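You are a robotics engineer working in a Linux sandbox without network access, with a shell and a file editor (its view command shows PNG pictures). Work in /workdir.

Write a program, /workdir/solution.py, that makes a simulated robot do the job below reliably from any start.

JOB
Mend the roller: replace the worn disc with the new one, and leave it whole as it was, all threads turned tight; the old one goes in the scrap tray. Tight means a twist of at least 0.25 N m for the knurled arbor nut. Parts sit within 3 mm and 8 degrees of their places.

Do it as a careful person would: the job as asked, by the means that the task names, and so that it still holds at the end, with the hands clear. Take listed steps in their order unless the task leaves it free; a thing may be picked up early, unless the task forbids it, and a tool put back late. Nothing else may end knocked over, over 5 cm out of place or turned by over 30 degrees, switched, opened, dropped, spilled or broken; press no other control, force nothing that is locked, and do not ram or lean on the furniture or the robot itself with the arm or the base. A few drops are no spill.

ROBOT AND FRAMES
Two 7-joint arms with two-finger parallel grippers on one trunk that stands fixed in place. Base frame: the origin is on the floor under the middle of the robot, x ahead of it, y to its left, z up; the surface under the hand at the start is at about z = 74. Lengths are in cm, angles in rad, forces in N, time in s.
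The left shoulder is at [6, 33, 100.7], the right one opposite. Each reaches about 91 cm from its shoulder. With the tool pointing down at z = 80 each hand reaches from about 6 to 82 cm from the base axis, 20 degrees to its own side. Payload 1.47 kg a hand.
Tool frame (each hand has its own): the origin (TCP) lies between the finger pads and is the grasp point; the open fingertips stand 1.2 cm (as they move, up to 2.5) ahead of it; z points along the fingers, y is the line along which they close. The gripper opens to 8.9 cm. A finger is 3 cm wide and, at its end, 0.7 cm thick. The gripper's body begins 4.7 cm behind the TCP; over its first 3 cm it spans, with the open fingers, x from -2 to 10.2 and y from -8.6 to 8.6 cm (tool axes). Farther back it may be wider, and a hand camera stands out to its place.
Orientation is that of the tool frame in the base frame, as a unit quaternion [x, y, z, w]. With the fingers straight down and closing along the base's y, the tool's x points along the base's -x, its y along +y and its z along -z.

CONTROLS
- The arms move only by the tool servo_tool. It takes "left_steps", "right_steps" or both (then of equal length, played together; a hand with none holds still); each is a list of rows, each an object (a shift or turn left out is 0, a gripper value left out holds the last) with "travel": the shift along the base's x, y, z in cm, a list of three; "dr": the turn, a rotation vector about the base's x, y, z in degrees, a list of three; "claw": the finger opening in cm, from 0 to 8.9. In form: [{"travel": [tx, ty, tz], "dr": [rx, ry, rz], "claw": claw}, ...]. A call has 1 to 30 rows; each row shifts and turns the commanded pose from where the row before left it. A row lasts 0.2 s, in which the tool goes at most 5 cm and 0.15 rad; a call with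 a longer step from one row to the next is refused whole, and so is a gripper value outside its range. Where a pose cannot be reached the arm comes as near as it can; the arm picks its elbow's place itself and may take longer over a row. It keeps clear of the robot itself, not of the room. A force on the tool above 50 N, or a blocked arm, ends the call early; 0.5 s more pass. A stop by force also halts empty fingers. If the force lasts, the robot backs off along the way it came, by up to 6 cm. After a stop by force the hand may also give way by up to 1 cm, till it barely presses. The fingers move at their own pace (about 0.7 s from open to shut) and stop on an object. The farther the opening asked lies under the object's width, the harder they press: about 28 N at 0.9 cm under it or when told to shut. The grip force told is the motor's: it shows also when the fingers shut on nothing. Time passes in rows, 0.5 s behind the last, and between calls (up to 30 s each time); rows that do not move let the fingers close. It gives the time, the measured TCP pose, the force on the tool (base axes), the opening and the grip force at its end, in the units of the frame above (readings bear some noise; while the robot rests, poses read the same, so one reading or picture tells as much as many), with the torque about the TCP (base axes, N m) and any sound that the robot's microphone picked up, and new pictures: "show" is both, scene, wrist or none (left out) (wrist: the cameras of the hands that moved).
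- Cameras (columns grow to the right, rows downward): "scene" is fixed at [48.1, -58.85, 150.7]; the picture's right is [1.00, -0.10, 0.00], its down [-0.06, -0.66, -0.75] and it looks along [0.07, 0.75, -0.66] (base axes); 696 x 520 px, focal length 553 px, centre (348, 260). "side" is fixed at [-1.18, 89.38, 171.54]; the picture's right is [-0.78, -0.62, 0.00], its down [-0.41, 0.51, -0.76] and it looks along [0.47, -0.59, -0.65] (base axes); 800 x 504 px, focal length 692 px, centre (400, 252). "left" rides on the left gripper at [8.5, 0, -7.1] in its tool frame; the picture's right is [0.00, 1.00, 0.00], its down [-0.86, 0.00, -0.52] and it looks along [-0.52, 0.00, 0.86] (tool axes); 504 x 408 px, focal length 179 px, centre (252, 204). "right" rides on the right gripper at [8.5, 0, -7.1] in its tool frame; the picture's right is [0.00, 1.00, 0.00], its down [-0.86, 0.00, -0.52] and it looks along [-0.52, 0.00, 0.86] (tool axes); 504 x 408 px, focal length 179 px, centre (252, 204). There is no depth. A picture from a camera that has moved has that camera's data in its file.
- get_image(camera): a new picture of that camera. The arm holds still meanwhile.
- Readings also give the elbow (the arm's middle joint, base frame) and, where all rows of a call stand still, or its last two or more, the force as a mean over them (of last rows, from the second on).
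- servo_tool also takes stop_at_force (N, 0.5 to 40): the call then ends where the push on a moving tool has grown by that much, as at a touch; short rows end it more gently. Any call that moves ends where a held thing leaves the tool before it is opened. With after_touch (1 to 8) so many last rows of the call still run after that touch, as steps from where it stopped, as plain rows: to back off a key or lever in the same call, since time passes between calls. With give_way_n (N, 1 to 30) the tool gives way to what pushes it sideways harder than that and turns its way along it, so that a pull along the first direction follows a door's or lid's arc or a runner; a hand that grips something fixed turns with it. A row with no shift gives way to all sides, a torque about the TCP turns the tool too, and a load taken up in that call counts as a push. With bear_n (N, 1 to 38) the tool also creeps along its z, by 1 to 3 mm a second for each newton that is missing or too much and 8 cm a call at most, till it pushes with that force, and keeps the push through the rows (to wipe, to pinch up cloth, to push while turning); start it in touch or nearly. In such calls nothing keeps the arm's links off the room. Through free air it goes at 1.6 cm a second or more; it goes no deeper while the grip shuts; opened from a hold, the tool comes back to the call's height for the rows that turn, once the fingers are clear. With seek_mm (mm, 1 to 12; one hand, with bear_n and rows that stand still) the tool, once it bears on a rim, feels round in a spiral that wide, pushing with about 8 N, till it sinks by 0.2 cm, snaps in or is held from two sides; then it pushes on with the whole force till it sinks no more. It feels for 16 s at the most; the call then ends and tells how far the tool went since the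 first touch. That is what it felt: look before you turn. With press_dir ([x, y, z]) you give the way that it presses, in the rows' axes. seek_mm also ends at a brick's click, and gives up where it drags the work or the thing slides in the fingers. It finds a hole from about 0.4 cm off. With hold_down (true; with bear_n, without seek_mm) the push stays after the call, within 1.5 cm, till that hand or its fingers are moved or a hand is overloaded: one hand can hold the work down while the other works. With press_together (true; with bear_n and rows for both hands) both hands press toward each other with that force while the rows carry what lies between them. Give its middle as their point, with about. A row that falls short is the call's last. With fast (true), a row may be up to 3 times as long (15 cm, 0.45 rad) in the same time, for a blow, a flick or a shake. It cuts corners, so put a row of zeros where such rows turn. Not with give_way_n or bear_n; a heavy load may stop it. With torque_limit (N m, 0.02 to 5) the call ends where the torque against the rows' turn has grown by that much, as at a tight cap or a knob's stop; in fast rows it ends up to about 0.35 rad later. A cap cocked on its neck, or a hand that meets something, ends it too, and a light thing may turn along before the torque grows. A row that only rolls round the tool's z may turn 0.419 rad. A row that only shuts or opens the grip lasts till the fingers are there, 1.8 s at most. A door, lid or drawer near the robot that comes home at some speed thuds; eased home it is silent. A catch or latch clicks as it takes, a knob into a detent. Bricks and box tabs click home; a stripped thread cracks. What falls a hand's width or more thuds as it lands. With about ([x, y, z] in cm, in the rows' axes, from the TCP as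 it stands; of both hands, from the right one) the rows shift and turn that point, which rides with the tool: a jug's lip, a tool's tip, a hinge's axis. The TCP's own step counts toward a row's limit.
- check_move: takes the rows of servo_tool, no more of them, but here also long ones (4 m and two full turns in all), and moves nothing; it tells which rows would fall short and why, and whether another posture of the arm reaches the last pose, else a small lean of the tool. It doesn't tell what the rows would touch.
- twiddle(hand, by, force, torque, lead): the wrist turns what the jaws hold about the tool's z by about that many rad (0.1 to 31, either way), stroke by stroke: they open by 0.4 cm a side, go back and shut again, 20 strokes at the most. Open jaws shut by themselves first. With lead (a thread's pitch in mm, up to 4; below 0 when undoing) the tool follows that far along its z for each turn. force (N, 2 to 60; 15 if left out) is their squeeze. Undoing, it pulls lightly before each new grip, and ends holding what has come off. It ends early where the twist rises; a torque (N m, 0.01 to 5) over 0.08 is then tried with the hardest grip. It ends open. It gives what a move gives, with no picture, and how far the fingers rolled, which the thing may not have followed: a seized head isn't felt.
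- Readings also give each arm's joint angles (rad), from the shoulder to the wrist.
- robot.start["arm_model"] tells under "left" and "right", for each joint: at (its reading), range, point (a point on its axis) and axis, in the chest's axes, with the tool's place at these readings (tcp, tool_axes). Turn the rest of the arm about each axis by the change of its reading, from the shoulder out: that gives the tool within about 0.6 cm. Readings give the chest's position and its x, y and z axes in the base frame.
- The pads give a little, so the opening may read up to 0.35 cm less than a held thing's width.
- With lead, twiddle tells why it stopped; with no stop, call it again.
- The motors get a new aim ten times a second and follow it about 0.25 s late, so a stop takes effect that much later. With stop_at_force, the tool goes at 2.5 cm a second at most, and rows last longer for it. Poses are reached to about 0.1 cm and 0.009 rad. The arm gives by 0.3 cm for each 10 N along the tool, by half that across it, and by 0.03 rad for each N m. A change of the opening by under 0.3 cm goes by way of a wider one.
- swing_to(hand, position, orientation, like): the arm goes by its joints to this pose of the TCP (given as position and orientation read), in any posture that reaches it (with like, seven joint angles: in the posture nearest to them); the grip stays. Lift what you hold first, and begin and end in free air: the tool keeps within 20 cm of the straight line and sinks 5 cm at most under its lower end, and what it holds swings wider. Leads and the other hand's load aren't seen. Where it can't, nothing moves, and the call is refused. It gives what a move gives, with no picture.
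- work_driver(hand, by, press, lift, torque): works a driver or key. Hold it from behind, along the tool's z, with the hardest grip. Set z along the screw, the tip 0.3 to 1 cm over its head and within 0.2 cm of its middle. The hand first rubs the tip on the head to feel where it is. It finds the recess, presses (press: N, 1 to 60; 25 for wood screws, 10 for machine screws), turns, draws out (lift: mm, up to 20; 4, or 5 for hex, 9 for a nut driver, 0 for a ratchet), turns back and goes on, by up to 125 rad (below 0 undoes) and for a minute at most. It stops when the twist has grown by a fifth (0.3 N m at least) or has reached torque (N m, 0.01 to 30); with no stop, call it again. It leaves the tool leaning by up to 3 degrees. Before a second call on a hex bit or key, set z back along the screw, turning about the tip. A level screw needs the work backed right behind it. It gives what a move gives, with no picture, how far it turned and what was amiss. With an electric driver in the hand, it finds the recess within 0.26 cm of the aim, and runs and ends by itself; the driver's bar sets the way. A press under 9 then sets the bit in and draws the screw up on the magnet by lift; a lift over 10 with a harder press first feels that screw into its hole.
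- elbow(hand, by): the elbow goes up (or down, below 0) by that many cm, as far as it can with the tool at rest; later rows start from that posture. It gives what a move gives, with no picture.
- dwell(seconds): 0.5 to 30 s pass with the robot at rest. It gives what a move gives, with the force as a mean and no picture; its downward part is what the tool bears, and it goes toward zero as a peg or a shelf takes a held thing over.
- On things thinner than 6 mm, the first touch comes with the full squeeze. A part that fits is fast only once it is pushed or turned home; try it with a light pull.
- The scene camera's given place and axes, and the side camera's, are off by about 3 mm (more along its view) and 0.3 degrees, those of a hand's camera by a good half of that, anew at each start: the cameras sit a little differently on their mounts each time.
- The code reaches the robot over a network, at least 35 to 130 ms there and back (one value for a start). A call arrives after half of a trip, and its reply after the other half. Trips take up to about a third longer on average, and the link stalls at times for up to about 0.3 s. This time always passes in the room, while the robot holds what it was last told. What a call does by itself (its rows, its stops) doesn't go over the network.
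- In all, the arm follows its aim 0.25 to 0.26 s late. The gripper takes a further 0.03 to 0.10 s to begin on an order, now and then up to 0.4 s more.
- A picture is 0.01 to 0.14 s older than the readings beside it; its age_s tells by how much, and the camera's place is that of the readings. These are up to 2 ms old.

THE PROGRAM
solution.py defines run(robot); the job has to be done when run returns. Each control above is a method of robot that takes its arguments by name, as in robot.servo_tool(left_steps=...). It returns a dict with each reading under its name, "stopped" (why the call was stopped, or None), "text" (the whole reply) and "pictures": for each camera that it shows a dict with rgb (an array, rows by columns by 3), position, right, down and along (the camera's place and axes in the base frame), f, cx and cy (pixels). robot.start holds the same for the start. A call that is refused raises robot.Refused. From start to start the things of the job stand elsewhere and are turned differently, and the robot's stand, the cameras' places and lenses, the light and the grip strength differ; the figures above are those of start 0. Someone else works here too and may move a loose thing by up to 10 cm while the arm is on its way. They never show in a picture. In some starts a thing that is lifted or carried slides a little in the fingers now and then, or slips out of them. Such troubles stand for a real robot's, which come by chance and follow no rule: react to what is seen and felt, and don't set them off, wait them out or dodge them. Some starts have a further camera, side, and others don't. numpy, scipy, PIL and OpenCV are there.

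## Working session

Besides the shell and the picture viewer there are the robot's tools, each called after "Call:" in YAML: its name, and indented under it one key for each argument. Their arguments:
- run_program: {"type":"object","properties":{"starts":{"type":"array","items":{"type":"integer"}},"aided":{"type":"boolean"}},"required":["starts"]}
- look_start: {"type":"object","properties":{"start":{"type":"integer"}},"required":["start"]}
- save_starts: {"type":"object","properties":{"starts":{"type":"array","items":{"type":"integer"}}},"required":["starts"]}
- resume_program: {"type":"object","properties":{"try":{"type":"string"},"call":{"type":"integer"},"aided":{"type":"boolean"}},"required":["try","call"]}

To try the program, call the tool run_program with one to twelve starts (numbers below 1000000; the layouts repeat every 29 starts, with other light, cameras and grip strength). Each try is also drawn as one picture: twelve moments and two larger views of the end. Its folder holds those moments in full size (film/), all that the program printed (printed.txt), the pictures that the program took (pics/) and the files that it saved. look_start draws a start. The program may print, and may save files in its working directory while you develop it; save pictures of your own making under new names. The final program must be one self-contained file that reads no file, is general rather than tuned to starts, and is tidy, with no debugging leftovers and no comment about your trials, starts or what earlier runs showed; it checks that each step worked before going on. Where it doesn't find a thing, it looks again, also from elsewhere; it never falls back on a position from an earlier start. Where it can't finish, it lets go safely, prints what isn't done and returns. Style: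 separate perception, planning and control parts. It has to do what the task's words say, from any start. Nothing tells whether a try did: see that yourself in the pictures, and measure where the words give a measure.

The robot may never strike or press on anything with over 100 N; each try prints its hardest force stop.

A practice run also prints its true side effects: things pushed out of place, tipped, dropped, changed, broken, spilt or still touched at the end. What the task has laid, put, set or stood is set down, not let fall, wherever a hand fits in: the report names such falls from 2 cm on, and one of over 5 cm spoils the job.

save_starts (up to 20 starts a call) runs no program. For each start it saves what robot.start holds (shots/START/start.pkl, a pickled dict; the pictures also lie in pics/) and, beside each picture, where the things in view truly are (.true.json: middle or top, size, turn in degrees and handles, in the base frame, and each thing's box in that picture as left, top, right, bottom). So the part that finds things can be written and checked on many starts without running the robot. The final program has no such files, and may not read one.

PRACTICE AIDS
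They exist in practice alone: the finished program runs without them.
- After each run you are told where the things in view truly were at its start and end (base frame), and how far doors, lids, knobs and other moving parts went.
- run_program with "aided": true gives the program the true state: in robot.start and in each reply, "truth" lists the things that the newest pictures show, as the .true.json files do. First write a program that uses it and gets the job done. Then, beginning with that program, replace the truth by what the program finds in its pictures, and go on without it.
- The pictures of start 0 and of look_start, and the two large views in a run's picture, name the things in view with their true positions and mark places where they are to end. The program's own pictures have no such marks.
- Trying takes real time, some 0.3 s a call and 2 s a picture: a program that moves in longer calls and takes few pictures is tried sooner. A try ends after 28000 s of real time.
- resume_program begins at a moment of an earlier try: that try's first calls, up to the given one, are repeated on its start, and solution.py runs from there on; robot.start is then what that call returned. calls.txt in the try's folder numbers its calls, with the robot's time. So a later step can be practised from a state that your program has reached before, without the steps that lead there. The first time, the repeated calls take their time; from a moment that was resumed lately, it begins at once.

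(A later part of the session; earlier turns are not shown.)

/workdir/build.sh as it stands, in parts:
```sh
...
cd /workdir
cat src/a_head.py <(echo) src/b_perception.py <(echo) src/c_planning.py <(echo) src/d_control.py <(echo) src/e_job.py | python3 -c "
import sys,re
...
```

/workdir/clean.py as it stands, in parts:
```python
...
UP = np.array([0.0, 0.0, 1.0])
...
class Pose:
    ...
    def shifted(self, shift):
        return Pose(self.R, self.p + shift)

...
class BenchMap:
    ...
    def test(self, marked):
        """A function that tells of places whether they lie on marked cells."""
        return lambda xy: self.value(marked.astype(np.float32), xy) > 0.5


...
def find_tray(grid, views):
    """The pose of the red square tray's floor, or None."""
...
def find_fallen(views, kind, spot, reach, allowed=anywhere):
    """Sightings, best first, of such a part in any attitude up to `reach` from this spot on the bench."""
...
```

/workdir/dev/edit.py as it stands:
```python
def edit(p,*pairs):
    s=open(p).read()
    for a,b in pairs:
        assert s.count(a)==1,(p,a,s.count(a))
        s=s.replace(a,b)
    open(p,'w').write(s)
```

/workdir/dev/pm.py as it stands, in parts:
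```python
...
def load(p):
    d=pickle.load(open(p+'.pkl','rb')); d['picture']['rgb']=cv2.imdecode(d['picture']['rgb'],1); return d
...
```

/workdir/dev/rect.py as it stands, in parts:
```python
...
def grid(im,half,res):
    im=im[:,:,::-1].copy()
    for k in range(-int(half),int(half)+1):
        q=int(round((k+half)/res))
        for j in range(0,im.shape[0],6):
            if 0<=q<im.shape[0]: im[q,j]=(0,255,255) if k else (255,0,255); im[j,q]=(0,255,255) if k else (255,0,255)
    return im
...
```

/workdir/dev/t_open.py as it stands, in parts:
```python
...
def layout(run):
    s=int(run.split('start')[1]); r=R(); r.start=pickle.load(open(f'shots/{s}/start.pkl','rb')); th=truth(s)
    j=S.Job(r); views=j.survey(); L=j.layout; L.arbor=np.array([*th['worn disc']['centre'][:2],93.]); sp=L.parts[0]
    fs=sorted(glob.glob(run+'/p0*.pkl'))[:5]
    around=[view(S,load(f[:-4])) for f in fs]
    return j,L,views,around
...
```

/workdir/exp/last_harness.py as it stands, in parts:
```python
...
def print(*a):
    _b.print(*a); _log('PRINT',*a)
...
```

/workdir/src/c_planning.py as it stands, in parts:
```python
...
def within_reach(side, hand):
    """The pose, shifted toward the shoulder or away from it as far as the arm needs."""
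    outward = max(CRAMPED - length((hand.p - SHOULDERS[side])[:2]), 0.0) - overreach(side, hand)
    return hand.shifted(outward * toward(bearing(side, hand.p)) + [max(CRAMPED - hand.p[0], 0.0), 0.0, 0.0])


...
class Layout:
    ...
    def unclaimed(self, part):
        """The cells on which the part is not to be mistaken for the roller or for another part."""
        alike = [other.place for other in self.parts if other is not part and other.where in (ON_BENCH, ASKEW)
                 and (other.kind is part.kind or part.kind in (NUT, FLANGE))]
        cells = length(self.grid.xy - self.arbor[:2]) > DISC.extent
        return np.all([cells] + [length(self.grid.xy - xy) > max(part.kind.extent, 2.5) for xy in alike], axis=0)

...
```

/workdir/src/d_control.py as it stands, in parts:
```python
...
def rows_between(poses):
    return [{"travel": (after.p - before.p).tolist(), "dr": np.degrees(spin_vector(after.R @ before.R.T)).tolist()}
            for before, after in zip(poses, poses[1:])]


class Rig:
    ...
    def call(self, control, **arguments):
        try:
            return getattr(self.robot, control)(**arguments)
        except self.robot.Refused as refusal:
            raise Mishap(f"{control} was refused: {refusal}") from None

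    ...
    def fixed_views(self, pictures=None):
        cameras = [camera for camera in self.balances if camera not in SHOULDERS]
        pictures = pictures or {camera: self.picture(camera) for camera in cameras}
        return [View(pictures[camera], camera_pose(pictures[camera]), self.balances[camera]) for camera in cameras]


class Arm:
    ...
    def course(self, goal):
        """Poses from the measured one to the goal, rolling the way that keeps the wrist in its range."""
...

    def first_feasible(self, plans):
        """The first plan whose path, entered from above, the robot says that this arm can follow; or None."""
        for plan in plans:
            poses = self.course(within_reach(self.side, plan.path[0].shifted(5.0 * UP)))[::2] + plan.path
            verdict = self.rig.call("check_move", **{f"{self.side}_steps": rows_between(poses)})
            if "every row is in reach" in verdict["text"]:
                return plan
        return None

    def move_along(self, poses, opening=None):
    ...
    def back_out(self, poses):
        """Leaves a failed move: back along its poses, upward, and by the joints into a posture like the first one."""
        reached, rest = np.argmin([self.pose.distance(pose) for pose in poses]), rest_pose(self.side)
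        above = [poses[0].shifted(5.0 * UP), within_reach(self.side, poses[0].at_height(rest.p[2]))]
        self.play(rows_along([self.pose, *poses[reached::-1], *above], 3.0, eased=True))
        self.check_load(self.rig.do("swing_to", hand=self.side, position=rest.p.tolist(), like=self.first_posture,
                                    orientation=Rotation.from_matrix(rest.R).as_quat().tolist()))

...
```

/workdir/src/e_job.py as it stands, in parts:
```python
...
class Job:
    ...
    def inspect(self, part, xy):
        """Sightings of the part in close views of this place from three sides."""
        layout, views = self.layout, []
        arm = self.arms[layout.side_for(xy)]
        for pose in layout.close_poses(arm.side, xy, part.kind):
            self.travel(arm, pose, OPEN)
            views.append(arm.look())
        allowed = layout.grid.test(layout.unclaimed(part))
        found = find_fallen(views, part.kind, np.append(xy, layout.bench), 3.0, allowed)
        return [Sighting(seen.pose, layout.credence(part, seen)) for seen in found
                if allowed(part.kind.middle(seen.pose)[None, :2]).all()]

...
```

```bash
cd /workdir && echo START0; sed -n 117,146p runs/039_start0/log.txt | cut -c1-210; echo START3; sed -n 362,389p runs/039_start3/log.txt | cut -c1-230; echo START17; sed -n 146,206p runs/039_start17/log.txt | grep -v "image\|dwell" | cut -c1-260; sed -n 499,524p runs/039_start17/log.txt | cut -c1-330
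```

```text
START0
   ## DROP 1 stack far 5.6
>> search disc
>> look_round left  disc
#73 t162 l 17r [-0.01, 0.01, -0.06] claw 8.9 g- -> p[62.41, 7.46, 98.96] h61.7 lean[-0.1, -0.3] F[0.1, 0.0, -0.3] gap8.89 q7 1.3  
#74 t164 l dwell g- -> p[62.42, 7.46, 98.97] h61.6 lean[0.0, -0.3] F[0.9, 0.7, -0.2] gap8.89 q7 1.3  
#75 image left
     leads [[68.3, -10.4], [68.2, -10.2]]  TRUE [61.5, 13.0, 90.0] yaw 0 tilt 0
>> inspect disc [68.32, -10.41]
#76 t198 l 16r [-32.42, 30.54, 13.03] g- -> p[30.01, 37.91, 112.09] h11.8 lean[-0.0, 0.2] F[0.5, 0.3, 1.1] gap8.89 q7 0.7  
#77 t203 r 26r [39.72, 25.59, -24.55] claw 8.9 g- -> p[69.81, -12.5, 87.43] h122.8 lean[0.0, -0.2] F[-0.5, 0.3, -0.2] gap8.89 q7 -1.8  
#78 t204 r dwell g- -> p[69.8, -12.53, 87.42] h122.8 lean[0.0, -0.2] F[0.4, -1.1, -1.3] gap8.89 q7 -1.8  
#79 image right
#80 t209 r 20r [-3.83, 1.27, 0.04] claw 8.9 g- -> p[65.9, -11.34, 87.49] h20.3 lean[-0.1, -0.2] F[-0.4, 0.6, 0.9] gap8.89 q7 -0.1  
#81 t210 r dwell g- -> p[65.9, -11.33, 87.48] h20.3 lean[-0.1, -0.2] F[0.5, 0.1, -0.7] gap8.89 q7 -0.1  
#82 image right
#83 t215 r 20r [2.13, 3.4, -0.02] claw 8.9 g- -> p[68.07, -7.93, 87.43] h-83.5 lean[0.1, -0.4] F[0.1, 0.3, 0.3] gap8.89 q7 1.6  
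#84 t216 r dwell g- -> p[68.07, -7.9, 87.44] h-83.4 lean[0.1, -0.4] F[-0.1, -0.1, -0.4] gap8.89 q7 1.6  
#85 image right
     seen [([68.21, -10.02, 74.77], 180, np.float64(2.47)), ([68.21, -10.02, 74.76], 180, np.float64(2.46)), ([68.21, -10.02, 74.77], 180, np.float64(2.45))]  TRUE [68.2, -10.0, 75.1] tilt 180
     found askew [68.21, -10.02, 75.06] 180  TRUE [68.2, -10.0, 75.1] tilt 180
>> regrasp disc
#86 check every row is in reach
#87 t228 r 30r [-1.34, -7.84, -4.48] claw 8.9 g- -> p[66.67, -15.73, 83.03] h75.5 lean[5.0, 20.0] F[-0.1, 0.1, -0.5] gap8.89 q7 -1.4  
#88 t231 r 15r [0.05, -0.01, -5.84] g6.0 -> p[66.71, -15.71, 78.3] h75.5 lean[4.9, 20.0] F[-0.9, -0.8, 0.8] gap8.89 q7 -1.4 STOP stopped in row 15 (right hand): the force on the tool changed by as much as 
#89 t233 r 15r [0.02, -0.03, -2.11] g6.0 -> p[66.71, -15.7, 78.31] h75.5 lean[5.0, 20.1] F[-0.7, -0.4, 0.6] gap8.89 q7 -1.4 STOP stopped in row 4 (right hand): the force on the tool changed by as much as  
#90 t234 r 1r [0.02, -0.04, 0.1] g6.0 -> p[66.75, -15.7, 78.43] h75.2 lean[5.6, 19.9] F[0.1, -0.8, 0.4] gap8.89 q7 -1.4  
PRINT Trying again: the right hand met something on its way.
>> search disc
>> look_round right  disc
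#91 t235 r 2r [0.0, 0.0, 4.53] g- -> p[66.64, -15.81, 82.87] h75.2 lean[5.7, 19.9] F[0.0, -0.3, -0.7] gap8.89 q7 -1.4  
START3
#256 t681 r dwell g- -> p[45.35, -46.85, 87.61] h87.2 lean[0.1, -0.2] F[-0.5, 0.3, -0.3] gap8.90 q7 -1.0  
#257 image right
#258 t686 r 20r [-2.28, 3.26, -0.17] claw 8.9 g- -> p[42.96, -43.55, 87.26] h-15.7 lean[0.0, 0.2] F[-0.9, 0.1, 0.3] gap8.90 q7 0.8  
#259 t687 r dwell g- -> p[42.97, -43.59, 87.26] h-15.7 lean[0.0, 0.2] F[-0.8, 0.1, -0.8] gap8.90 q7 0.8  
#260 image right
#261 t691 r 20r [3.72, 1.5, 0.18] claw 8.9 g- -> p[46.66, -42.09, 87.38] h-119.1 lean[-0.3, 0.1] F[0.0, 0.2, 0.3] gap8.90 q7 2.5  
#262 t692 r dwell g- -> p[46.66, -42.08, 87.39] h-118.9 lean[-0.2, 0.1] F[0.6, 0.4, -0.3] gap8.90 q7 2.5  
#263 image right
     seen [([45.54, -44.15, 75.19], 6, np.float64(6.28)), ([45.51, -44.3, 74.98], 1, np.float64(5.01)), ([45.51, -44.3, 74.97], 1, np.float64(4.94))]  TRUE [45.5, -44.3, 75.1] tilt 0
     found askew [45.54, -44.15, 75.6] 6  TRUE [45.5, -44.3, 75.1] tilt 0
>> regrasp disc
#264 check every row is in reach
#265 t704 r 21r [-1.2, -2.66, -4.08] claw 6.0 g- -> p[45.49, -44.82, 83.31] h-7.6 lean[1.1, 6.7] F[0.6, 0.2, 0.4] gap5.98 q7 0.6  
#266 t708 r 17r [-0.03, 0.08, -2.5] g6.0 -> p[45.49, -44.82, 80.8] h-7.2 lean[0.5, 6.3] F[-0.2, -0.1, -0.4] gap5.98 q7 0.6  
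#267 t712 r 17r [0.01, 0.36, -2.47] g6.0 -> p[45.47, -44.49, 78.2] h-7.3 lean[1.1, 6.7] F[0.2, -0.4, -0.5] gap5.98 q7 0.6  
#268 t713 r 1r [0.0, 0.0, 0.0] claw 2.6 g- -> p[45.44, -44.54, 78.35] h-7.1 lean[1.1, 6.8] F[-0.2, -0.9, 1.0] gap3.84 q7 0.6 STOP stopped in row 1 (right hand): the force on the tool passed its limit at 50 stops so far: 1, the har
#269 t715 r 8r [-0.07, -0.42, 3.47] g10.0 -> p[45.33, -44.92, 81.74] h-7.1 lean[1.2, 6.7] F[-0.2, 0.3, -1.0] gap3.84 q7 0.6  stops so far: 1, the hardest at 50 N
     grip [([0.0, 0.0, 2.75], 0.0)]
>> put_down right [45.5, -45.0, 73.94]
#270 check every row is in reach
#271 t716 r 2r [0.0, 0.0, 1.2] g- -> p[45.39, -44.89, 82.97] h-7.1 lean[1.2, 6.7] F[1.0, 0.5, 0.1] gap3.84 q7 0.6  stops so far: 1, the hardest at 50 N
#272 t717 r 3r [0.11, -0.11, -0.03] g- -> p[45.46, -45.04, 82.97] h-16.9 lean[-0.0, -0.2] F[0.0, 0.8, -0.8] gap3.84 q7 0.8  stops so far: 1, the hardest at 50 N
#273 t720 r 10r [0.04, 0.04, -4.58] g4.0 -> p[45.52, -45.01, 78.64] h-16.9 lean[-0.1, 0.0] F[-0.2, 0.4, 1.1] gap3.84 q7 0.8 STOP stopped in row 10 (right hand): the force on the tool changed by as much as stops so far: 1, the hard
#274 t721 r 2r [0.0, 0.0, 0.5] g10.0 -> p[45.51, -45.06, 79.16] h-16.9 lean[-0.1, -0.1] F[0.3, 0.0, -0.1] gap3.84 q7 0.8  stops so far: 1, the hardest at 50 N
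#275 t723 r 23r [-0.01, 0.06, -2.27] g4.0 -> p[45.51, -45.0, 78.63] h-16.9 lean[-0.1, 0.0] F[-1.1, 0.3, 0.5] gap3.84 q7 0.8 STOP stopped in row 8 (right hand): the force on the tool changed by as much as  stops so far: 1, the hard
#276 t724 r 1r [0.0, 0.0, 0.0] claw 5.4 g- -> p[45.51, -45.0, 78.63] h-16.9 lean[-0.1, -0.1] F[1.0, 0.4, -0.1] gap5.36 q7 0.8  stops so far: 1, the hardest at 50 N
#277 t726 r 4r [0.0, 0.0, 1.5] g10.0 -> p[45.49, -45.05, 80.16] h-16.9 lean[-0.0, -0.1] F[0.3, -0.3, -0.7] gap5.36 q7 0.8  stops so far: 1, the hardest at 50 N
   ## RECOVERED 3 on the bench [45.5, -45.0]
START17
     found askew [41.44, 42.67, 75.06] 180  TRUE [41.4, 42.7, 75.1] tilt 180
>> regrasp disc
#92 check every row is in reach
#93 t234 l 11r [-2.08, 1.88, -4.51] claw 8.9 g- -> p[39.42, 47.19, 82.93] h-65.9 lean[18.4, -41.0] F[0.1, 0.4, 0.2] gap8.86 q7 -2.7  
#94 t237 l 14r [-0.02, 0.07, -5.59] g6.0 -> p[39.4, 47.19, 77.4] h-65.9 lean[18.3, -41.1] F[-0.1, 0.9, 0.6] gap8.86 q7 -2.9  
#95 t239 l 8r [-0.0, 0.08, -1.06] g6.0 -> p[39.33, 47.31, 76.39] h-66.3 lean[18.0, -41.2] F[0.2, 0.2, -0.3] gap8.86 q7 -2.9  
#96 t244 l 18r [1.12, -2.42, -0.05] g6.0 -> p[40.36, 44.95, 76.44] h-65.8 lean[18.2, -40.7] F[0.0, 0.0, 0.7] gap8.86 q7 -2.9  
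#97 t245 l 1r [0.0, 0.0, 0.0] claw 7.3 g- -> p[40.43, 44.98, 76.45] h-66.1 lean[18.3, -40.7] F[-0.3, -0.8, 0.6] gap8.86 q7 -2.9  
#98 t248 l 8r [-1.12, 2.49, 2.19] g10.0 -> p[39.31, 47.34, 78.55] h-66.4 lean[18.4, -40.7] F[-0.1, 0.1, -0.2] gap7.33 q7 -2.8 STOP stopped in row 8 (left hand): the held thing left the tool; the commanded p 
#99 t249 l 1r [0.0, 0.0, 0.0] claw 8.9 g- -> p[39.31, 47.34, 78.55] h-66.4 lean[18.4, -40.7] F[1.0, 0.3, 0.3] gap8.88 q7 -2.8  
PRINT Trying again: the disc slipped out of the fingers.
>> search disc
#100 t251 l 7r [0.0, 0.0, 20.41] g- -> p[39.24, 47.39, 99.13] h-66.3 lean[18.5, -40.6] F[0.3, 1.1, 0.6] gap8.88 q7 -2.2  
>> look_round left  disc
#101 t257 l 30r [1.26, -2.7, -0.16] claw 8.9 g- -> p[40.59, 44.62, 98.85] h98.1 lean[-0.3, 1.9] F[0.6, 1.2, 0.0] gap8.88 q7 1.1  
#102 t259 l 4r [0.05, -0.11, -0.01] g- -> p[40.64, 44.56, 98.83] h104.5 lean[0.0, 0.0] F[0.0, 0.3, -0.3] gap8.88 q7 1.2  
     leads [[40.6, 44.5], [40.7, 44.5]]  TRUE [40.5, 44.6, 76.2] yaw -6 tilt 180
>> inspect disc [40.62, 44.52]
#105 t292 l 4r [1.29, -2.16, -11.37] claw 8.9 g- -> p[41.94, 42.35, 87.27] h121.6 lean[0.1, -0.1] F[-0.1, -0.1, -0.8] gap8.88 q7 1.5  
#108 t298 l 20r [-3.7, 1.34, 0.15] claw 8.9 g- -> p[38.23, 43.64, 87.52] h18.2 lean[0.4, -0.1] F[0.0, 0.1, -0.5] gap8.88 q7 -0.2  
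#111 t304 l 20r [2.15, 3.36, -0.07] claw 8.9 g- -> p[40.34, 47.13, 87.6] h-84.8 lean[0.0, -0.0] F[-0.6, -0.3, -0.5] gap8.88 q7 -1.9  
     seen [([40.5, 44.58, 74.93], 180, np.float64(2.22)), ([40.5, 44.58, 74.93], 180, np.float64(2.22)), ([40.5, 44.58, 74.93], 180, np.float64(2.22))]  TRUE [40.5, 44.6, 75.1] tilt 180
     found askew [40.5, 44.58, 75.06] 180  TRUE [40.5, 44.6, 75.1] tilt 180
>> regrasp disc
#114 check every row is in reach
#115 t316 l 28r [-2.87, -6.56, -4.64] claw 8.9 g- -> p[37.5, 40.49, 82.87] h52.8 lean[26.8, 35.7] F[0.2, 0.0, 0.0] gap8.88 q7 -1.6  
#116 t320 l 14r [-0.03, 0.07, -5.53] g6.0 -> p[37.53, 40.52, 77.52] h53.2 lean[27.1, 35.9] F[-0.5, 0.5, 0.7] gap8.88 q7 -0.9  
#117 t322 l 8r [-0.06, 0.05, -1.18] g6.0 -> p[37.4, 40.63, 76.18] h52.8 lean[27.4, 35.7] F[-0.3, 0.3, 1.3] gap8.88 q7 -0.9  
#118 t326 l 18r [1.64, 2.01, 0.16] g6.0 -> p[39.05, 42.62, 76.5] h52.7 lean[27.4, 35.6] F[-0.5, -0.2, 0.5] gap8.88 q7 -0.9  
#119 t327 l 1r [0.0, 0.0, 0.0] claw 7.3 g- -> p[39.04, 42.64, 76.54] h53.2 lean[27.2, 35.7] F[0.5, -1.1, 3.4] gap8.88 q7 -0.9  
#120 t329 l 8r [-1.66, -2.18, 2.18] g10.0 -> p[37.3, 40.37, 78.65] h52.6 lean[27.0, 36.0] F[-0.5, 1.0, -2.3] gap8.85 q7 -0.9  
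     grip [([0.88, 0.0, 3.17], -49.0)]
>> put_down left [37.5, 40.5, 73.96]
#121 check left hand would fall short: row 4, 5, 6, 7, 8 (row 4: joint 1, 5 at its end (1 is at the shoulder); short by 1.2 cm and 0.279 rad; another posture of the arm reaches the last pose)
#122 check left hand would fall short: row 4, 5, 6, 7, 8 (row 4: joint 1, 5 at its end (1 is at the shoulder); short by 1.2 cm and 0.297 rad; another posture of the arm reaches the last pose)
#123 check left hand would fall short: row 4, 5, 6, 7, 8 (row 4: joint 1, 5 at its end (1 is at the shoulder); short by 1.2 cm and 0.244 rad; another posture of the arm reaches the last pose)
#124 check left hand would fall short: row 4, 5, 6, 7, 8 (row 4: joint 1, 5 at its end (1 is at the shoulder); short by 1.1 cm and 0.227 rad; another posture of the arm reaches the last pose)
#125 check left hand would fall short: row 4, 5, 6, 7, 8 (row 4: joint 1, 5 at its end (1 is at the shoulder); short by 1.1 cm and 0.227 rad; another posture of the arm reaches the last pose)
#126 check left hand would fall short: row 4, 5, 6, 7, 8 (row 4: joint 1, 5 at its end (1 is at the shoulder); short by 1.1 cm and 0.227 rad; another posture of the arm reaches the last pose)
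#127 check left hand would fall short: row 4, 5, 6, 7, 8 (row 4: joint 1, 5 at its end (1 is at the shoulder); short by 0.9 cm and 0.227 rad; another posture of the arm reaches the last pose)
#128 check left hand would fall short: row 4, 5, 6, 7, 8 (row 4: joint 1, 5 at its end (1 is at the shoulder); short by 1.0 cm and 0.227 rad; another posture of the arm reaches the last pose)
#129 t332 l 3r [0.0, 0.0, 4.31] g- -> p[37.3, 40.43, 82.88] h52.5 lean[27.1, 36.0] F[-0.5, -0.2, -2.1] gap8.85 q7 -0.9  
#130 t337 l 21r [1.95, 0.49, 1.45] g- -> p[39.31, 40.99, 84.36] h14.0 lean[-40.8, -10.3] F[-0.2, -0.9, -1.6] gap8.85 q7 -3.0  
#131 t338 l 4r [-0.06, -0.07, -1.93] g4.0 -> p[39.25, 40.9, 82.44] h13.8 lean[-41.8, -10.2] F[-0.2, 0.3, -2.6] gap8.85 q7 -3.0  
#132 t342 l 30r [-0.0, 0.02, -2.91] g4.0 -> p[39.2, 40.88, 81.35] h13.3 lean[-41.9, -9.8] F[0.2, -0.2, -2.5] gap8.85 q7 -2.9 STOP stopped in row 15 (left hand): the force on the tool changed by as much as  
#133 t343 l 1r [0.0, 0.0, 0.0] claw 8.9 g- -> p[39.2, 40.87, 81.36] h13.3 lean[-41.9, -9.8] F[-0.3, 0.4, 0.1] gap8.88 q7 -2.9  
#134 t344 l 4r [0.0, 0.0, 1.5] g10.0 -> p[39.17, 40.83, 82.84] h13.3 lean[-41.9, -9.8] F[-0.4, 0.5, -0.5] gap8.88 q7 -3.1  
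>> search disc
#135 t345 l 6r [0.0, 0.0, 16.12] g- -> p[39.19, 40.83, 82.85] h13.3 lean[-41.9, -9.8] F[-0.5, 0.2, -0.6] gap8.88 q7 -3.1  left hand out of reach, approached as far as the arm can: row 1 (row 1: joint 5, 6, 7 at its end (1 is at the shoulder); short by 1.2 cm a
#136 t346 l 15r [-0.02, 0.0, 29.15] g- -> p[39.09, 40.78, 83.13] h13.1 lean[-42.0, -9.8] F[0.0, 0.1, 0.5] gap8.88 q7 -3.1  left hand out of reach, approached as far as the arm can: row 2 (row 2: joint 5, 6, 7 at its end (1 is at the shoulder); short by 1.0 cm 
#137 t353 l swing_to g- -> p[29.95, 38.02, 111.99] h11.9 lean[0.4, -0.1] F[-0.2, -0.4, 0.3] gap8.88 q7 0.6  
PRINT Trying again: the left hand did not get to where it was sent.
>> search disc
     found askew [63.89, 3.61, 75.46] 180  TRUE [63.9, 3.6, 75.5] tilt 180
>> regrasp disc
#353 check every row is in reach
#354 t1026 l 28r [-7.49, -2.89, -4.44] claw 8.9 g- -> p[58.16, 2.2, 83.02] h15.1 lean[20.0, 5.5] F[-0.2, -0.8, -0.2] gap8.89 q7 1.7  hardest press of base, trunk or arm so far: 48 N | stops so far: 1
#355 t1029 l 14r [0.03, -0.12, -5.43] g6.0 -> p[58.14, 2.02, 77.49] h15.6 lean[19.9, 5.7] F[0.1, -0.1, 0.0] gap8.89 q7 1.7  hardest press of base, trunk or arm so far: 48 N | stops so far: 1
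#356 t1031 l 7r [0.06, 0.03, -0.9] g6.0 -> p[58.27, 2.08, 76.61] h15.4 lean[20.1, 5.3] F[0.2, -0.7, 0.0] gap8.89 q7 1.7  hardest press of base, trunk or arm so far: 48 N | stops so far: 1
#357 t1035 l 17r [2.44, 0.66, -0.02] g6.0 -> p[60.55, 2.62, 76.62] h15.4 lean[20.1, 5.3] F[0.0, 0.1, 0.1] gap8.89 q7 1.7  hardest press of base, trunk or arm so far: 48 N | stops so far: 1
#358 t1036 l 1r [0.0, 0.0, 0.0] claw 7.3 g- -> p[60.64, 2.65, 76.66] h15.4 lean[20.1, 5.3] F[0.1, 0.8, 0.2] gap8.89 q7 1.7  hardest press of base, trunk or arm so far: 48 N | stops so far: 1
#359 t1038 l 8r [-1.23, -0.32, 3.26] g10.0 -> p[59.41, 2.47, 79.99] h15.4 lean[20.0, 5.3] F[-0.1, -0.4, -2.2] gap8.89 q7 1.7  hardest press of base, trunk or arm so far: 48 N | stops so far: 1
     grip [([3.23, 0.0, 2.46], -49.0)]
>> put_down left [44.5, -3.5, 73.96]
#360 check left hand would fall short: row 5, 6, 7, 8 (row 5: joint 1 at its end (1 is at the shoulder); short by 2.8 cm and 0.332 rad; another posture of the arm reaches the last pose)
#361 check left hand would fall short: row 4, 5, 6, 7, 8 (row 4: joint 1 at its end (1 is at the shoulder); short by 0.3 cm and 0.052 rad; another posture of the arm reaches the last pose)
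#362 check left hand would fall short: row 4, 5, 6, 7, 8 (row 4: joint 1 at its end (1 is at the shoulder); short by 0.4 cm and 0.07 rad; another posture of the arm reaches the last pose)
#363 check left hand would fall short: row 4, 5, 6, 7, 8 (row 4: joint 1 at its end (1 is at the shoulder); short by 0.5 cm and 0.07 rad; another posture of the arm reaches the last pose)
#364 check left hand would fall short: row 4, 5, 6, 7, 8 (row 4: joint 1 at its end (1 is at the shoulder); short by 0.5 cm and 0.07 rad; another posture of the arm reaches the last pose)
#365 check left hand would fall short: row 4, 5, 6, 7, 8 (row 4: joint 1 at its end (1 is at the shoulder); short by 0.4 cm and 0.052 rad; another posture of the arm reaches the last pose)
#366 check left hand would fall short: row 5, 6, 7 (row 5: joint 1 at its end (1 is at the shoulder); short by 2.3 cm and 0.436 rad; another posture of the arm reaches the last pose)
#367 check left hand would fall short: row 5, 6 (row 5: joint 1 at its end (1 is at the shoulder); short by 2.1 cm and 0.384 rad; another posture of the arm reaches the last pose)
#368 t1041 l 3r [0.0, 0.0, 5.59] g- -> p[59.38, 2.4, 85.56] h15.2 lean[20.0, 5.3] F[-0.3, 0.5, -1.9] gap8.89 q7 1.6  hardest press of base, trunk or arm so far: 48 N | stops so far: 1
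#369 t1045 l 24r [-14.87, -5.62, -0.32] g- -> p[50.91, -0.49, 87.7] h-44.6 lean[-12.4, 12.2] F[1.0, 0.4, -2.4] gap8.89 q7 0.4  left hand out of reach, approached as far as the arm can: row 14 (row 14: joint 1 at its end (1 is at the shoulder); short by 1.0 cm and 0.14 rad) | hardest press of base, trunk or arm so far: 48 N | 
#370 t1051 l 28r [8.47, 2.89, 24.3] g- -> p[59.5, 2.7, 111.92] h15.9 lean[20.6, 5.2] F[-0.3, -1.1, -2.1] gap8.89 q7 1.3  hardest press of base, trunk or arm so far: 48 N | stops so far: 1
#371 t1054 l swing_to g- -> p[29.98, 38.02, 112.01] h11.8 lean[0.1, 0.0] F[-0.1, -0.4, -1.9] gap8.89 q7 0.6  hardest press of base, trunk or arm so far: 48 N | stops so far: 1
PRINT Trying again: the left hand did not get to where it was sent.
>> put_down left [32.5, 38.5, 73.96]
#372 check every row is in reach
```

```bash
cd /workdir && export OMP_NUM_THREADS=1 OPENBLAS_NUM_THREADS=1 && python3 - <<'EOF'
import pickle,glob
for s in (0,5,16,17):
    last=None
    for f in sorted(glob.glob('runs/039_start%d/p*.pkl'%s)):
        d=pickle.load(open(f,'rb'))
        t=[(q['top'],q['yaw']) for q in d['truth'] or [] if q['name']=='scrap']
        if t and t!=last: print(s,f[-8:],t); last=t
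EOF
grep -n "DROP" -B1 runs/039_start{0,5,16,17}/log.txt | cut -c1-120
```

```text
0 p005.pkl [([57.7, -12.0, 74.4], -86.0)]
0 p075.pkl [([56.6, -19.3, 74.4], -113.0)]
0 p094.pkl [([56.7, -19.2, 74.4], -113.0)]
0 p112.pkl [([56.8, -19.1, 74.4], -113.0)]
0 p150.pkl [([56.8, -19.0, 74.4], -114.0)]
0 p169.pkl [([56.9, -19.0, 74.4], -114.0)]
0 p188.pkl [([57.0, -18.9, 74.4], -114.0)]
0 p237.pkl [([56.9, -19.1, 74.4], -115.0)]
5 p006.pkl [([62.5, -12.0, 74.4], -62.0)]
5 p294.pkl [([63.8, -18.8, 74.4], -52.0)]
16 p005.pkl [([72.5, -15.8, 74.4], -126.0)]
16 p385.pkl [([72.2, -16.6, 74.4], -124.0)]
16 p444.pkl [([71.6, -17.4, 74.4], -125.0)]
17 p006.pkl [([61.5, 3.6, 74.4], -68.0)]
17 p054.pkl [([62.3, 2.1, 74.4], -66.0)]
17 p343.pkl [([62.2, 2.0, 74.4], -66.0)]
17 p381.pkl [([62.2, 2.1, 74.4], -66.0)]
runs/039_start0/log.txt-116-#72 t158 l 1r [0.0, 0.0, 0.0] claw 5.4 g- -> p[62.46, 7.41, 99.02] h-24.0 lean[0.2, -0.2] F[
runs/039_start0/log.txt:117:   ## DROP 1 stack far 5.6
--
runs/039_start0/log.txt-387-#265 t831 l 13r [0.0, 0.07, -2.16] g- -> p[56.87, 30.14, 98.88] h93.5 lean[-0.4, 0.1] F[-0.5
runs/039_start0/log.txt:388:   ## DROP 2 flip far 17.7
--
runs/039_start0/log.txt-493-#343 t1110 l 1r [0.0, 0.0, 0.0] claw 5.4 g- -> p[59.87, 19.35, 98.93] h-14.0 lean[0.0, 0.3] 
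runs/039_start0/log.txt:494:   ## DROP 3 stack far 6.5
--
runs/039_start5/log.txt-84-#52 t96 l 14r [-0.05, -0.02, -1.92] g- -> p[43.24, 31.04, 99.02] h94.5 lean[0.1, 0.1] F[-0.5,
runs/039_start5/log.txt:85:   ## DROP 0 flip far 25.7
--
runs/039_start5/log.txt-132-#85 t220 l 1r [0.0, 0.0, 0.0] claw 5.4 g- -> p[54.76, 11.85, 98.98] h-23.5 lean[-0.2, -0.3] 
runs/039_start5/log.txt:133:   ## DROP 1 stack far 6.9
--
runs/039_start5/log.txt-215-#146 t402 l 15r [-0.17, -0.02, -1.9] g- -> p[52.22, 26.15, 98.98] h-105.8 lean[0.1, -0.1] F[
runs/039_start5/log.txt:216:   ## DROP 2 flip far 16.0
--
runs/039_start5/log.txt-295-#204 t573 l 1r [0.0, 0.0, 0.0] claw 5.4 g- -> p[55.66, 18.16, 98.97] h-16.6 lean[-0.1, 0.1] 
runs/039_start5/log.txt:296:   ## DROP 3 stack far 7.9
--
runs/039_start5/log.txt-345-#241 t670 l 14r [-0.24, 0.07, -2.02] g- -> p[61.02, 37.0, 98.93] h-93.2 lean[0.4, -0.1] F[-0
runs/039_start5/log.txt:346:   ## DROP 4 flip far 24.0
--
runs/039_start5/log.txt-411-#291 t786 l 1r [0.0, 0.0, 0.0] claw 5.4 g- -> p[60.32, 8.47, 98.88] h-24.0 lean[0.1, -0.0] F
runs/039_start5/log.txt:412:   ## DROP 5 stack far 4.7
--
runs/039_start16/log.txt-79-#47 t91 l 14r [-0.23, 0.8, -4.37] g- -> p[65.73, 32.85, 98.86] h97.4 lean[0.2, 0.0] F[-0.2, 
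runs/039_start16/log.txt:80:   ## DROP 0 flip far 24.8
--
runs/039_start16/log.txt-167-#111 t306 l 1r [0.0, 0.0, 0.0] claw 5.4 g- -> p[67.39, 13.54, 98.87] h-17.6 lean[0.3, -0.2]
runs/039_start16/log.txt:168:   ## DROP 1 stack far 5.7
--
runs/039_start16/log.txt-248-#170 t483 l 15r [-0.05, -0.04, -2.01] g- -> p[47.75, 9.5, 99.04] h68.2 lean[0.2, 0.3] F[0.7
runs/039_start16/log.txt:249:   ## DROP 2 flip far 18.9
--
runs/039_start16/log.txt-418-#296 t938 l 1r [0.0, 0.0, 0.0] claw 5.4 g- -> p[60.88, 13.35, 98.94] h-19.5 lean[0.0, 0.1] 
runs/039_start16/log.txt:419:   ## DROP 3 stack far 7.9
--
runs/039_start16/log.txt-499-#355 t1114 l 13r [-0.2, 0.09, -2.13] g- -> p[46.52, 13.0, 98.97] h70.7 lean[0.4, 0.2] F[-0.
runs/039_start16/log.txt:500:   ## DROP 4 flip far 20.4
--
runs/039_start16/log.txt-539-#382 t1190 l 1r [0.0, 0.0, 0.0] claw 5.4 g- -> p[66.15, 1.45, 99.01] h-27.9 lean[-0.1, -0.2
runs/039_start16/log.txt:540:   ## DROP 5 stack far 6.7
--
runs/039_start17/log.txt-83-#51 t100 l 14r [0.29, -0.02, -2.11] g- -> p[51.44, 2.86, 98.96] h63.2 lean[-0.2, 0.1] F[0.5,
runs/039_start17/log.txt:84:   ## DROP 0 flip far 20.2
--
runs/039_start17/log.txt-127-#79 t176 l 1r [0.0, 0.0, 0.0] claw 5.4 g- -> p[49.41, 27.51, 99.04] h-7.6 lean[0.5, 0.1] F[
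runs/039_start17/log.txt:128:   ## DROP 1 stack far 4.9
--
runs/039_start17/log.txt-246-#166 t436 l 14r [-0.05, 0.27, -2.1] g- -> p[36.35, 35.02, 98.99] h101.0 lean[0.2, -0.1] F[-
runs/039_start17/log.txt:247:   ## DROP 2 flip far 19.3
--
runs/039_start17/log.txt-286-#193 t511 l 1r [0.0, 0.0, 0.0] claw 5.4 g- -> p[45.03, 19.68, 99.06] h-18.9 lean[-0.2, -0.3
runs/039_start17/log.txt:287:   ## DROP 3 stack far 7.2
--
runs/039_start17/log.txt-438-#311 t878 l 14r [-1.49, -1.21, -2.88] g- -> p[46.46, 7.97, 98.79] h-129.3 lean[-0.5, 0.5] F
runs/039_start17/log.txt:439:   ## DROP 4 flip far 16.0
--
runs/039_start17/log.txt-480-#340 t962 l 1r [0.0, 0.0, 0.0] claw 5.4 g- -> p[52.46, 17.45, 98.9] h-18.6 lean[0.1, 0.3] F
runs/039_start17/log.txt:481:   ## DROP 5 stack far 5.7
```

```bash
cd /workdir && n=$(grep -n "hardest press" runs/039_start17/log.txt | head -1 | cut -d: -f1); sed -n "$((n-8)),$((n+6))p" runs/039_start17/log.txt | cut -c1-330; echo; grep -l "hardest press" runs/*/log.txt; echo; for f in runs/0[12]*/log.txt; do c=$(grep -c "check .*fall short" $f); [ $c -gt 0 ] && echo $f $c; done; sed -n 98,104p runs/039_start22/log.txt | cut -c1-250;  sed -n 222,236p runs/039_start22/log.txt | cut -c1-330
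```

```text
#303 image left
     find disc r2.5 () {} -> [32.46, 21.31, 76.16] turn -27.5 tilt [-0.1, 0.2] sup 0.68  TRUE [32.5, 21.3, 76.2] yaw -27 tilt 0
#304 t862 l 1r [0.0, 0.0, 0.0] claw 2.6 g- -> p[32.45, 21.32, 77.72] h-24.0 lean[0.3, 0.3] F[0.3, -0.6, 0.1] gap4.03 q7 0.5  
#305 t863 l dwell g- -> p[32.45, 21.32, 77.72] h-24.0 lean[0.3, 0.3] F[-0.2, -0.8, 0.2] gap4.03 q7 0.5  
#306 image left
     find disc r1.0 () {'coloured': False} -> [32.49, 21.34, 76.16] turn -28.3 tilt [-0.1, 0.1] sup 0.77  TRUE [32.5, 21.3, 76.2] yaw -27 tilt 0
#307 t865 l 3r [0.0, 0.0, 5.24] g- -> p[32.51, 21.25, 83.1] h-23.9 lean[0.3, 0.3] F[-0.1, 0.5, -2.9] gap4.03 q7 0.5  
#308 t869 l 20r [14.0, -13.45, 15.86] g- -> p[46.54, 7.96, 98.9] h-129.3 lean[-0.3, 0.3] F[-0.1, -0.2, -2.6] gap4.03 q7 -1.2  
#309 t873 l 16r [-0.03, -0.16, 2.1] g- -> p[48.01, 9.19, 101.66] h56.0 lean[-32.3, -42.4] F[-0.2, -0.6, -3.0] gap3.96 q7 -1.7 STOP stopped in row 16 (left hand): the arm was blocked (forearm on something ou the left forearm leant on something, up to 49 N | hardest press of base, trunk or arm so far: 48 N | stops so far: 1
#310 t874 l 1r [0.0, 0.0, 0.0] claw 8.9 g- -> p[48.03, 9.17, 101.78] h55.9 lean[-32.2, -42.5] F[-0.6, -0.2, 0.7] gap8.89 q7 -1.7  the left forearm leant on something, up to 6 N | heard: thud | hardest press of base, trunk or arm so far: 48 N | stops so far: 1
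#311 t878 l 14r [-1.49, -1.21, -2.88] g- -> p[46.46, 7.97, 98.79] h-129.3 lean[-0.5, 0.5] F[0.0, 0.6, 0.3] gap8.89 q7 -1.3  the left forearm leant on something, up to 6 N | hardest press of base, trunk or arm so far: 48 N | stops so far: 1
   ## DROP 4 flip far 16.0
>> search disc
>> look_round left  disc
#312 t885 l 30r [0.04, -0.16, 0.16] claw 8.9 g- -> p[46.41, 7.72, 98.98] h43.8 lean[0.0, -0.1] F[-0.9, -0.1, 0.6] gap8.89 q7 1.4  hardest press of base, trunk or arm so far: 48 N | stops so far: 1

runs/032_start87/log.txt
runs/036_start16/log.txt
runs/036_start3/log.txt
runs/038_start58/log.txt
runs/038_start87/log.txt
runs/039_start16/log.txt
runs/039_start17/log.txt

runs/020_start14/log.txt 22
runs/020_start7/log.txt 1
runs/020_start9/log.txt 77
runs/023_start9/log.txt 2
runs/028_start0/log.txt 53
   ## DROP 0 flip far 15.8
>> search disc
>> look_round right  disc
#60 t114 r 30r [-0.13, -0.03, 0.25] claw 8.9 g- -> p[48.86, -40.86, 98.96] h65.0 lean[0.4, 0.1] F[-0.3, -0.1, -0.5] gap8.88 q7 -1.4  
#61 t115 r 5r [-0.01, -0.0, 0.01] g- -> p[48.89, -40.83, 98.97] h75.5 lean[0.3, 0.1] F[0.1, 0.2, -0.4] gap8.88 q7 -1.5  
#62 t116 r dwell g- -> p[48.89, -40.83, 98.97] h75.3 lean[0.3, 0.1] F[-0.2, 0.0, 0.1] gap8.88 q7 -1.5  
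#63 image right
#159 t478 r dwell g- -> p[64.97, -12.31, 99.04] h19.1 lean[0.3, -0.3] F[-0.5, 0.1, 0.3] gap8.88 q7 -0.3  
#160 image right
     leads []  TRUE [56.5, -27.0, 80.4] yaw 0 tilt 0
>> look_round right  disc
#161 t513 r 19r [-20.86, -52.73, -0.09] claw 8.9 g- -> p[44.16, -65.02, 98.99] h-39.7 lean[0.3, 0.1] F[-0.5, -0.7, 1.3] gap8.88 q7 -0.3  
#162 t514 r dwell g- -> p[44.16, -65.0, 98.99] h-39.7 lean[0.3, 0.1] F[0.1, -0.3, 0.5] gap8.88 q7 -0.3  
#163 image right
     leads []  TRUE [56.5, -27.0, 80.4] yaw 0 tilt 0
>> look_round right  disc
#164 t539 r 8r [22.55, 1.05, -0.04] claw 8.9 g- -> p[62.16, -64.65, 99.11] h-30.3 lean[-0.1, -0.1] F[-0.6, 0.4, -0.3] gap8.88 q7 -0.4  right hand out of reach, approached as far as the arm can: row 6 (row 6: joint 1 at its end (1 is at the shoulder); short by 1.3 cm and 0.017 rad)
#165 t542 r 16r [-18.0, -0.35, 12.89] g- -> p[44.39, -65.22, 111.76] h-39.8 lean[0.4, 0.2] F[-0.2, 0.7, 0.3] gap8.88 q7 -0.6  
#166 t545 r swing_to g- -> p[29.97, -38.01, 111.98] h-11.8 lean[0.0, 0.2] F[0.4, -0.1, 0.1] gap8.88 q7 -0.4  
>> look_round right  disc
#167 t549 r 16r [42.7, -9.08, -13.03] claw 8.9 g- -> p[72.87, -47.12, 98.91] h-11.9 lean[-0.0, -0.3] F[0.1, -0.8, 0.4] gap8.88 q7 0.1  
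#168 t550 r dwell g- -> p[72.88, -47.11, 98.89] h-11.9 lean[0.1, -0.4] F[0.1, 0.6, 0.0] gap8.88 q7 0.1  
```

View /workdir/runs/039_start22/film.png

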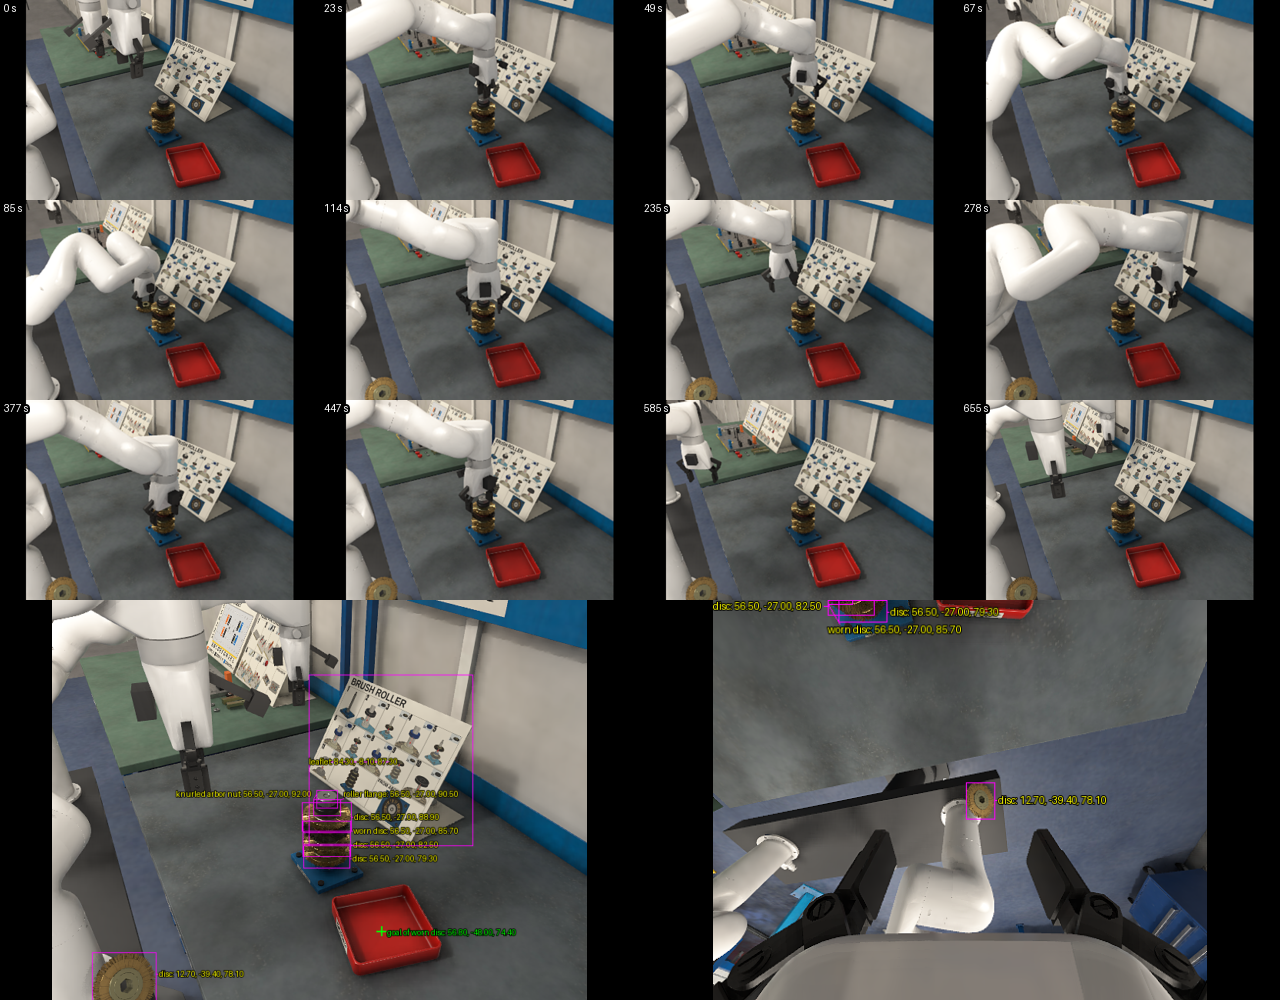

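```bash
cd /workdir && export OMP_NUM_THREADS=1 OPENBLAS_NUM_THREADS=1 && python3 - <<'EOF'
import sys; sys.path.insert(0,'dev')
from edit import edit
edit('src/d_control.py',
('''    def first_feasible(self, plans):
        """The first plan whose path, entered from above, the robot says that this arm can follow; or None."""
        for plan in plans:
            poses = self.course(within_reach(self.side, plan.path[0].shifted(5.0 * UP)))[::2] + plan.path
            verdict = self.rig.call("check_move", **{f"{self.side}_steps": rows_between(poses)})
            if "every row is in reach" in verdict["text"]:
                return plan
        return None
''','''    def can_follow(self, plan):
        """Whether the robot says that the plan's path, entered from above, is in reach from this posture."""
        poses = self.course(within_reach(self.side, plan.path[0].shifted(5.0 * UP)))[::2] + plan.path
        verdict = self.rig.call("check_move", **{f"{self.side}_steps": rows_between(poses)})
        return "every row is in reach" in verdict["text"]

    def first_feasible(self, plans):
        """The first plan that the arm can follow, if need be from a fresh posture; or None."""
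        plan = next(filter(self.can_follow, plans), None)
        if plans and plan is None:
            self.back_out([self.pose])
            plan = next(filter(self.can_follow, plans), None)
        return plan
'''),
('''"""Leaves a failed move: back along its poses, upward, and by the joints into a posture like the first one."""''',
 '''"""Goes back along the poses of a move, upward, and by the joints to rest in a posture like the first one."""'''))
edit('src/e_job.py',
('''        """Sightings of the part in close views of this place from three sides."""
''','''        """Sightings of the part in close views of this place from three sides; its fall may have shifted the tray."""
'''),
('''        allowed = layout.grid.test(layout.unclaimed(part))
        found = find_fallen(''','''        layout.tray = find_tray(layout.grid, views + self.rig.fixed_views()) or layout.tray
        allowed = layout.grid.test(layout.unclaimed(part))
        found = find_fallen('''))
EOF
./build.sh && python3 dev/lint.py; cat exp/inject.py; cat dev/sum.py
```

```text
1973 solution.py
unused globals ['run']
unused members []
unknown members ['CELL']

# ---- practice only: drop parts on purpose
_INJ={'n':0,'rng':None,'done':{}}
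_travel=Job.travel
def _drop_travel(self,arm,goal,opening=None):
    if _INJ['rng'] is None: _INJ['rng']=np.random.default_rng(int(abs(self.layout.arbor[0]*1000))+SEED)
    rng=_INJ['rng']; part=arm.load
    if part and length((goal.p-arm.pose.p)[:2])>10 and _INJ['n']<MAXDROPS and _INJ['done'].get(id(part),0)<2 and rng.random()<PDROP[part.kind.name] and not isinstance(arm.grip,Wedge):
        _INJ['n']+=1; _INJ['done'][id(part)]=_INJ['done'].get(id(part),0)+1
        self.make_way(arm)
        course=self.layout.low_course(arm.side,arm.course(goal),arm.hull(opening))
        if course[0].p[2]>arm.pose.p[2]+0.3: arm.move(course[0])
        ks=[k for k in range(1,15) if length((course[k].p-self.layout.arbor)[:2])>1.5]
        k=int(rng.choice(ks)); far=length((course[k].p-self.layout.arbor)[:2])
        w=2*part.kind.radius+1.6
        if rng.random()<PTILT and far>8:
            tilt=rng.uniform(0.5,1.0); arm.move_along(course[1:k+1])
            arm.move(within_reach(arm.side,arm.pose.at_height(max(arm.pose.p[2],self.layout.bench+rng.uniform(14,22)))))
            keep=arm.pose; away=unit((keep.p-self.layout.arbor)*[1,1,0]); back=-toward(bearing(arm.side,keep.p))
            axis=np.cross(UP,unit(back+0.5*toward(rng.uniform(0,6.28))))
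            arm.play(rows_along([keep,Pose(spin(tilt*axis)@keep.R,keep.p)],3.0))
            arm.release(LOST); _log('   ## DROP',part.kind.name,'far %.1f z %.0f tilt %.0f'%(far,keep.p[2],np.degrees(tilt)))
            arm.play(rows_along([arm.pose,keep],3.0))
        else:
            rows=rows_along([arm.pose,*course[1:]],3.0,eased=True); at=arm.pose.p+np.cumsum([r['travel'] for r in rows],0)
            i=int(np.argmin(length(at-course[k].p))); rows[max(i-1,0)]['claw']=w
            self.rig.do('servo_tool',**{arm.side+'_steps':rows[:min(i+2,30)]})
            arm.release(LOST); _log('   ## DROP',part.kind.name,'far %.1f z %.0f moving'%(far,course[k].p[2]))
        raise Mishap(f'the {part.kind.name} was dropped on purpose')
    return _travel(self,arm,goal,opening)
Job.travel=_drop_travel
SEED,MAXDROPS,PTILT=0,5,0.5
PDROP={'nut':0.6,'flange':0.3,'spacer':0.3,'disc':0.6,'worn disc':0.4}
import sys,glob,re
for d in sorted(glob.glob('runs/%s_start*'%sys.argv[1]),key=lambda d:int(d.split('start')[1])):
    if len(sys.argv)>2 and d.split('start')[1] not in sys.argv[2:]: continue
    print('==',d)
    for i,l in enumerate(open(d+'/log.txt')):
        l=l.rstrip().replace('np.float64','')
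        if re.search(r'## |PRINT|^     (found|grip|seen)|EXC|Traceback|Error|real s',l): print(i+1,l[:200])
```

```bash
cd /workdir && sed -i 's/^SEED,MAXDROPS,PTILT=.*/SEED,MAXDROPS,PTILT=3,4,0.35/' exp/inject.py && cat clean.py dev/tail.py exp/inject.py > solution.py
```

```text
(no output)
```

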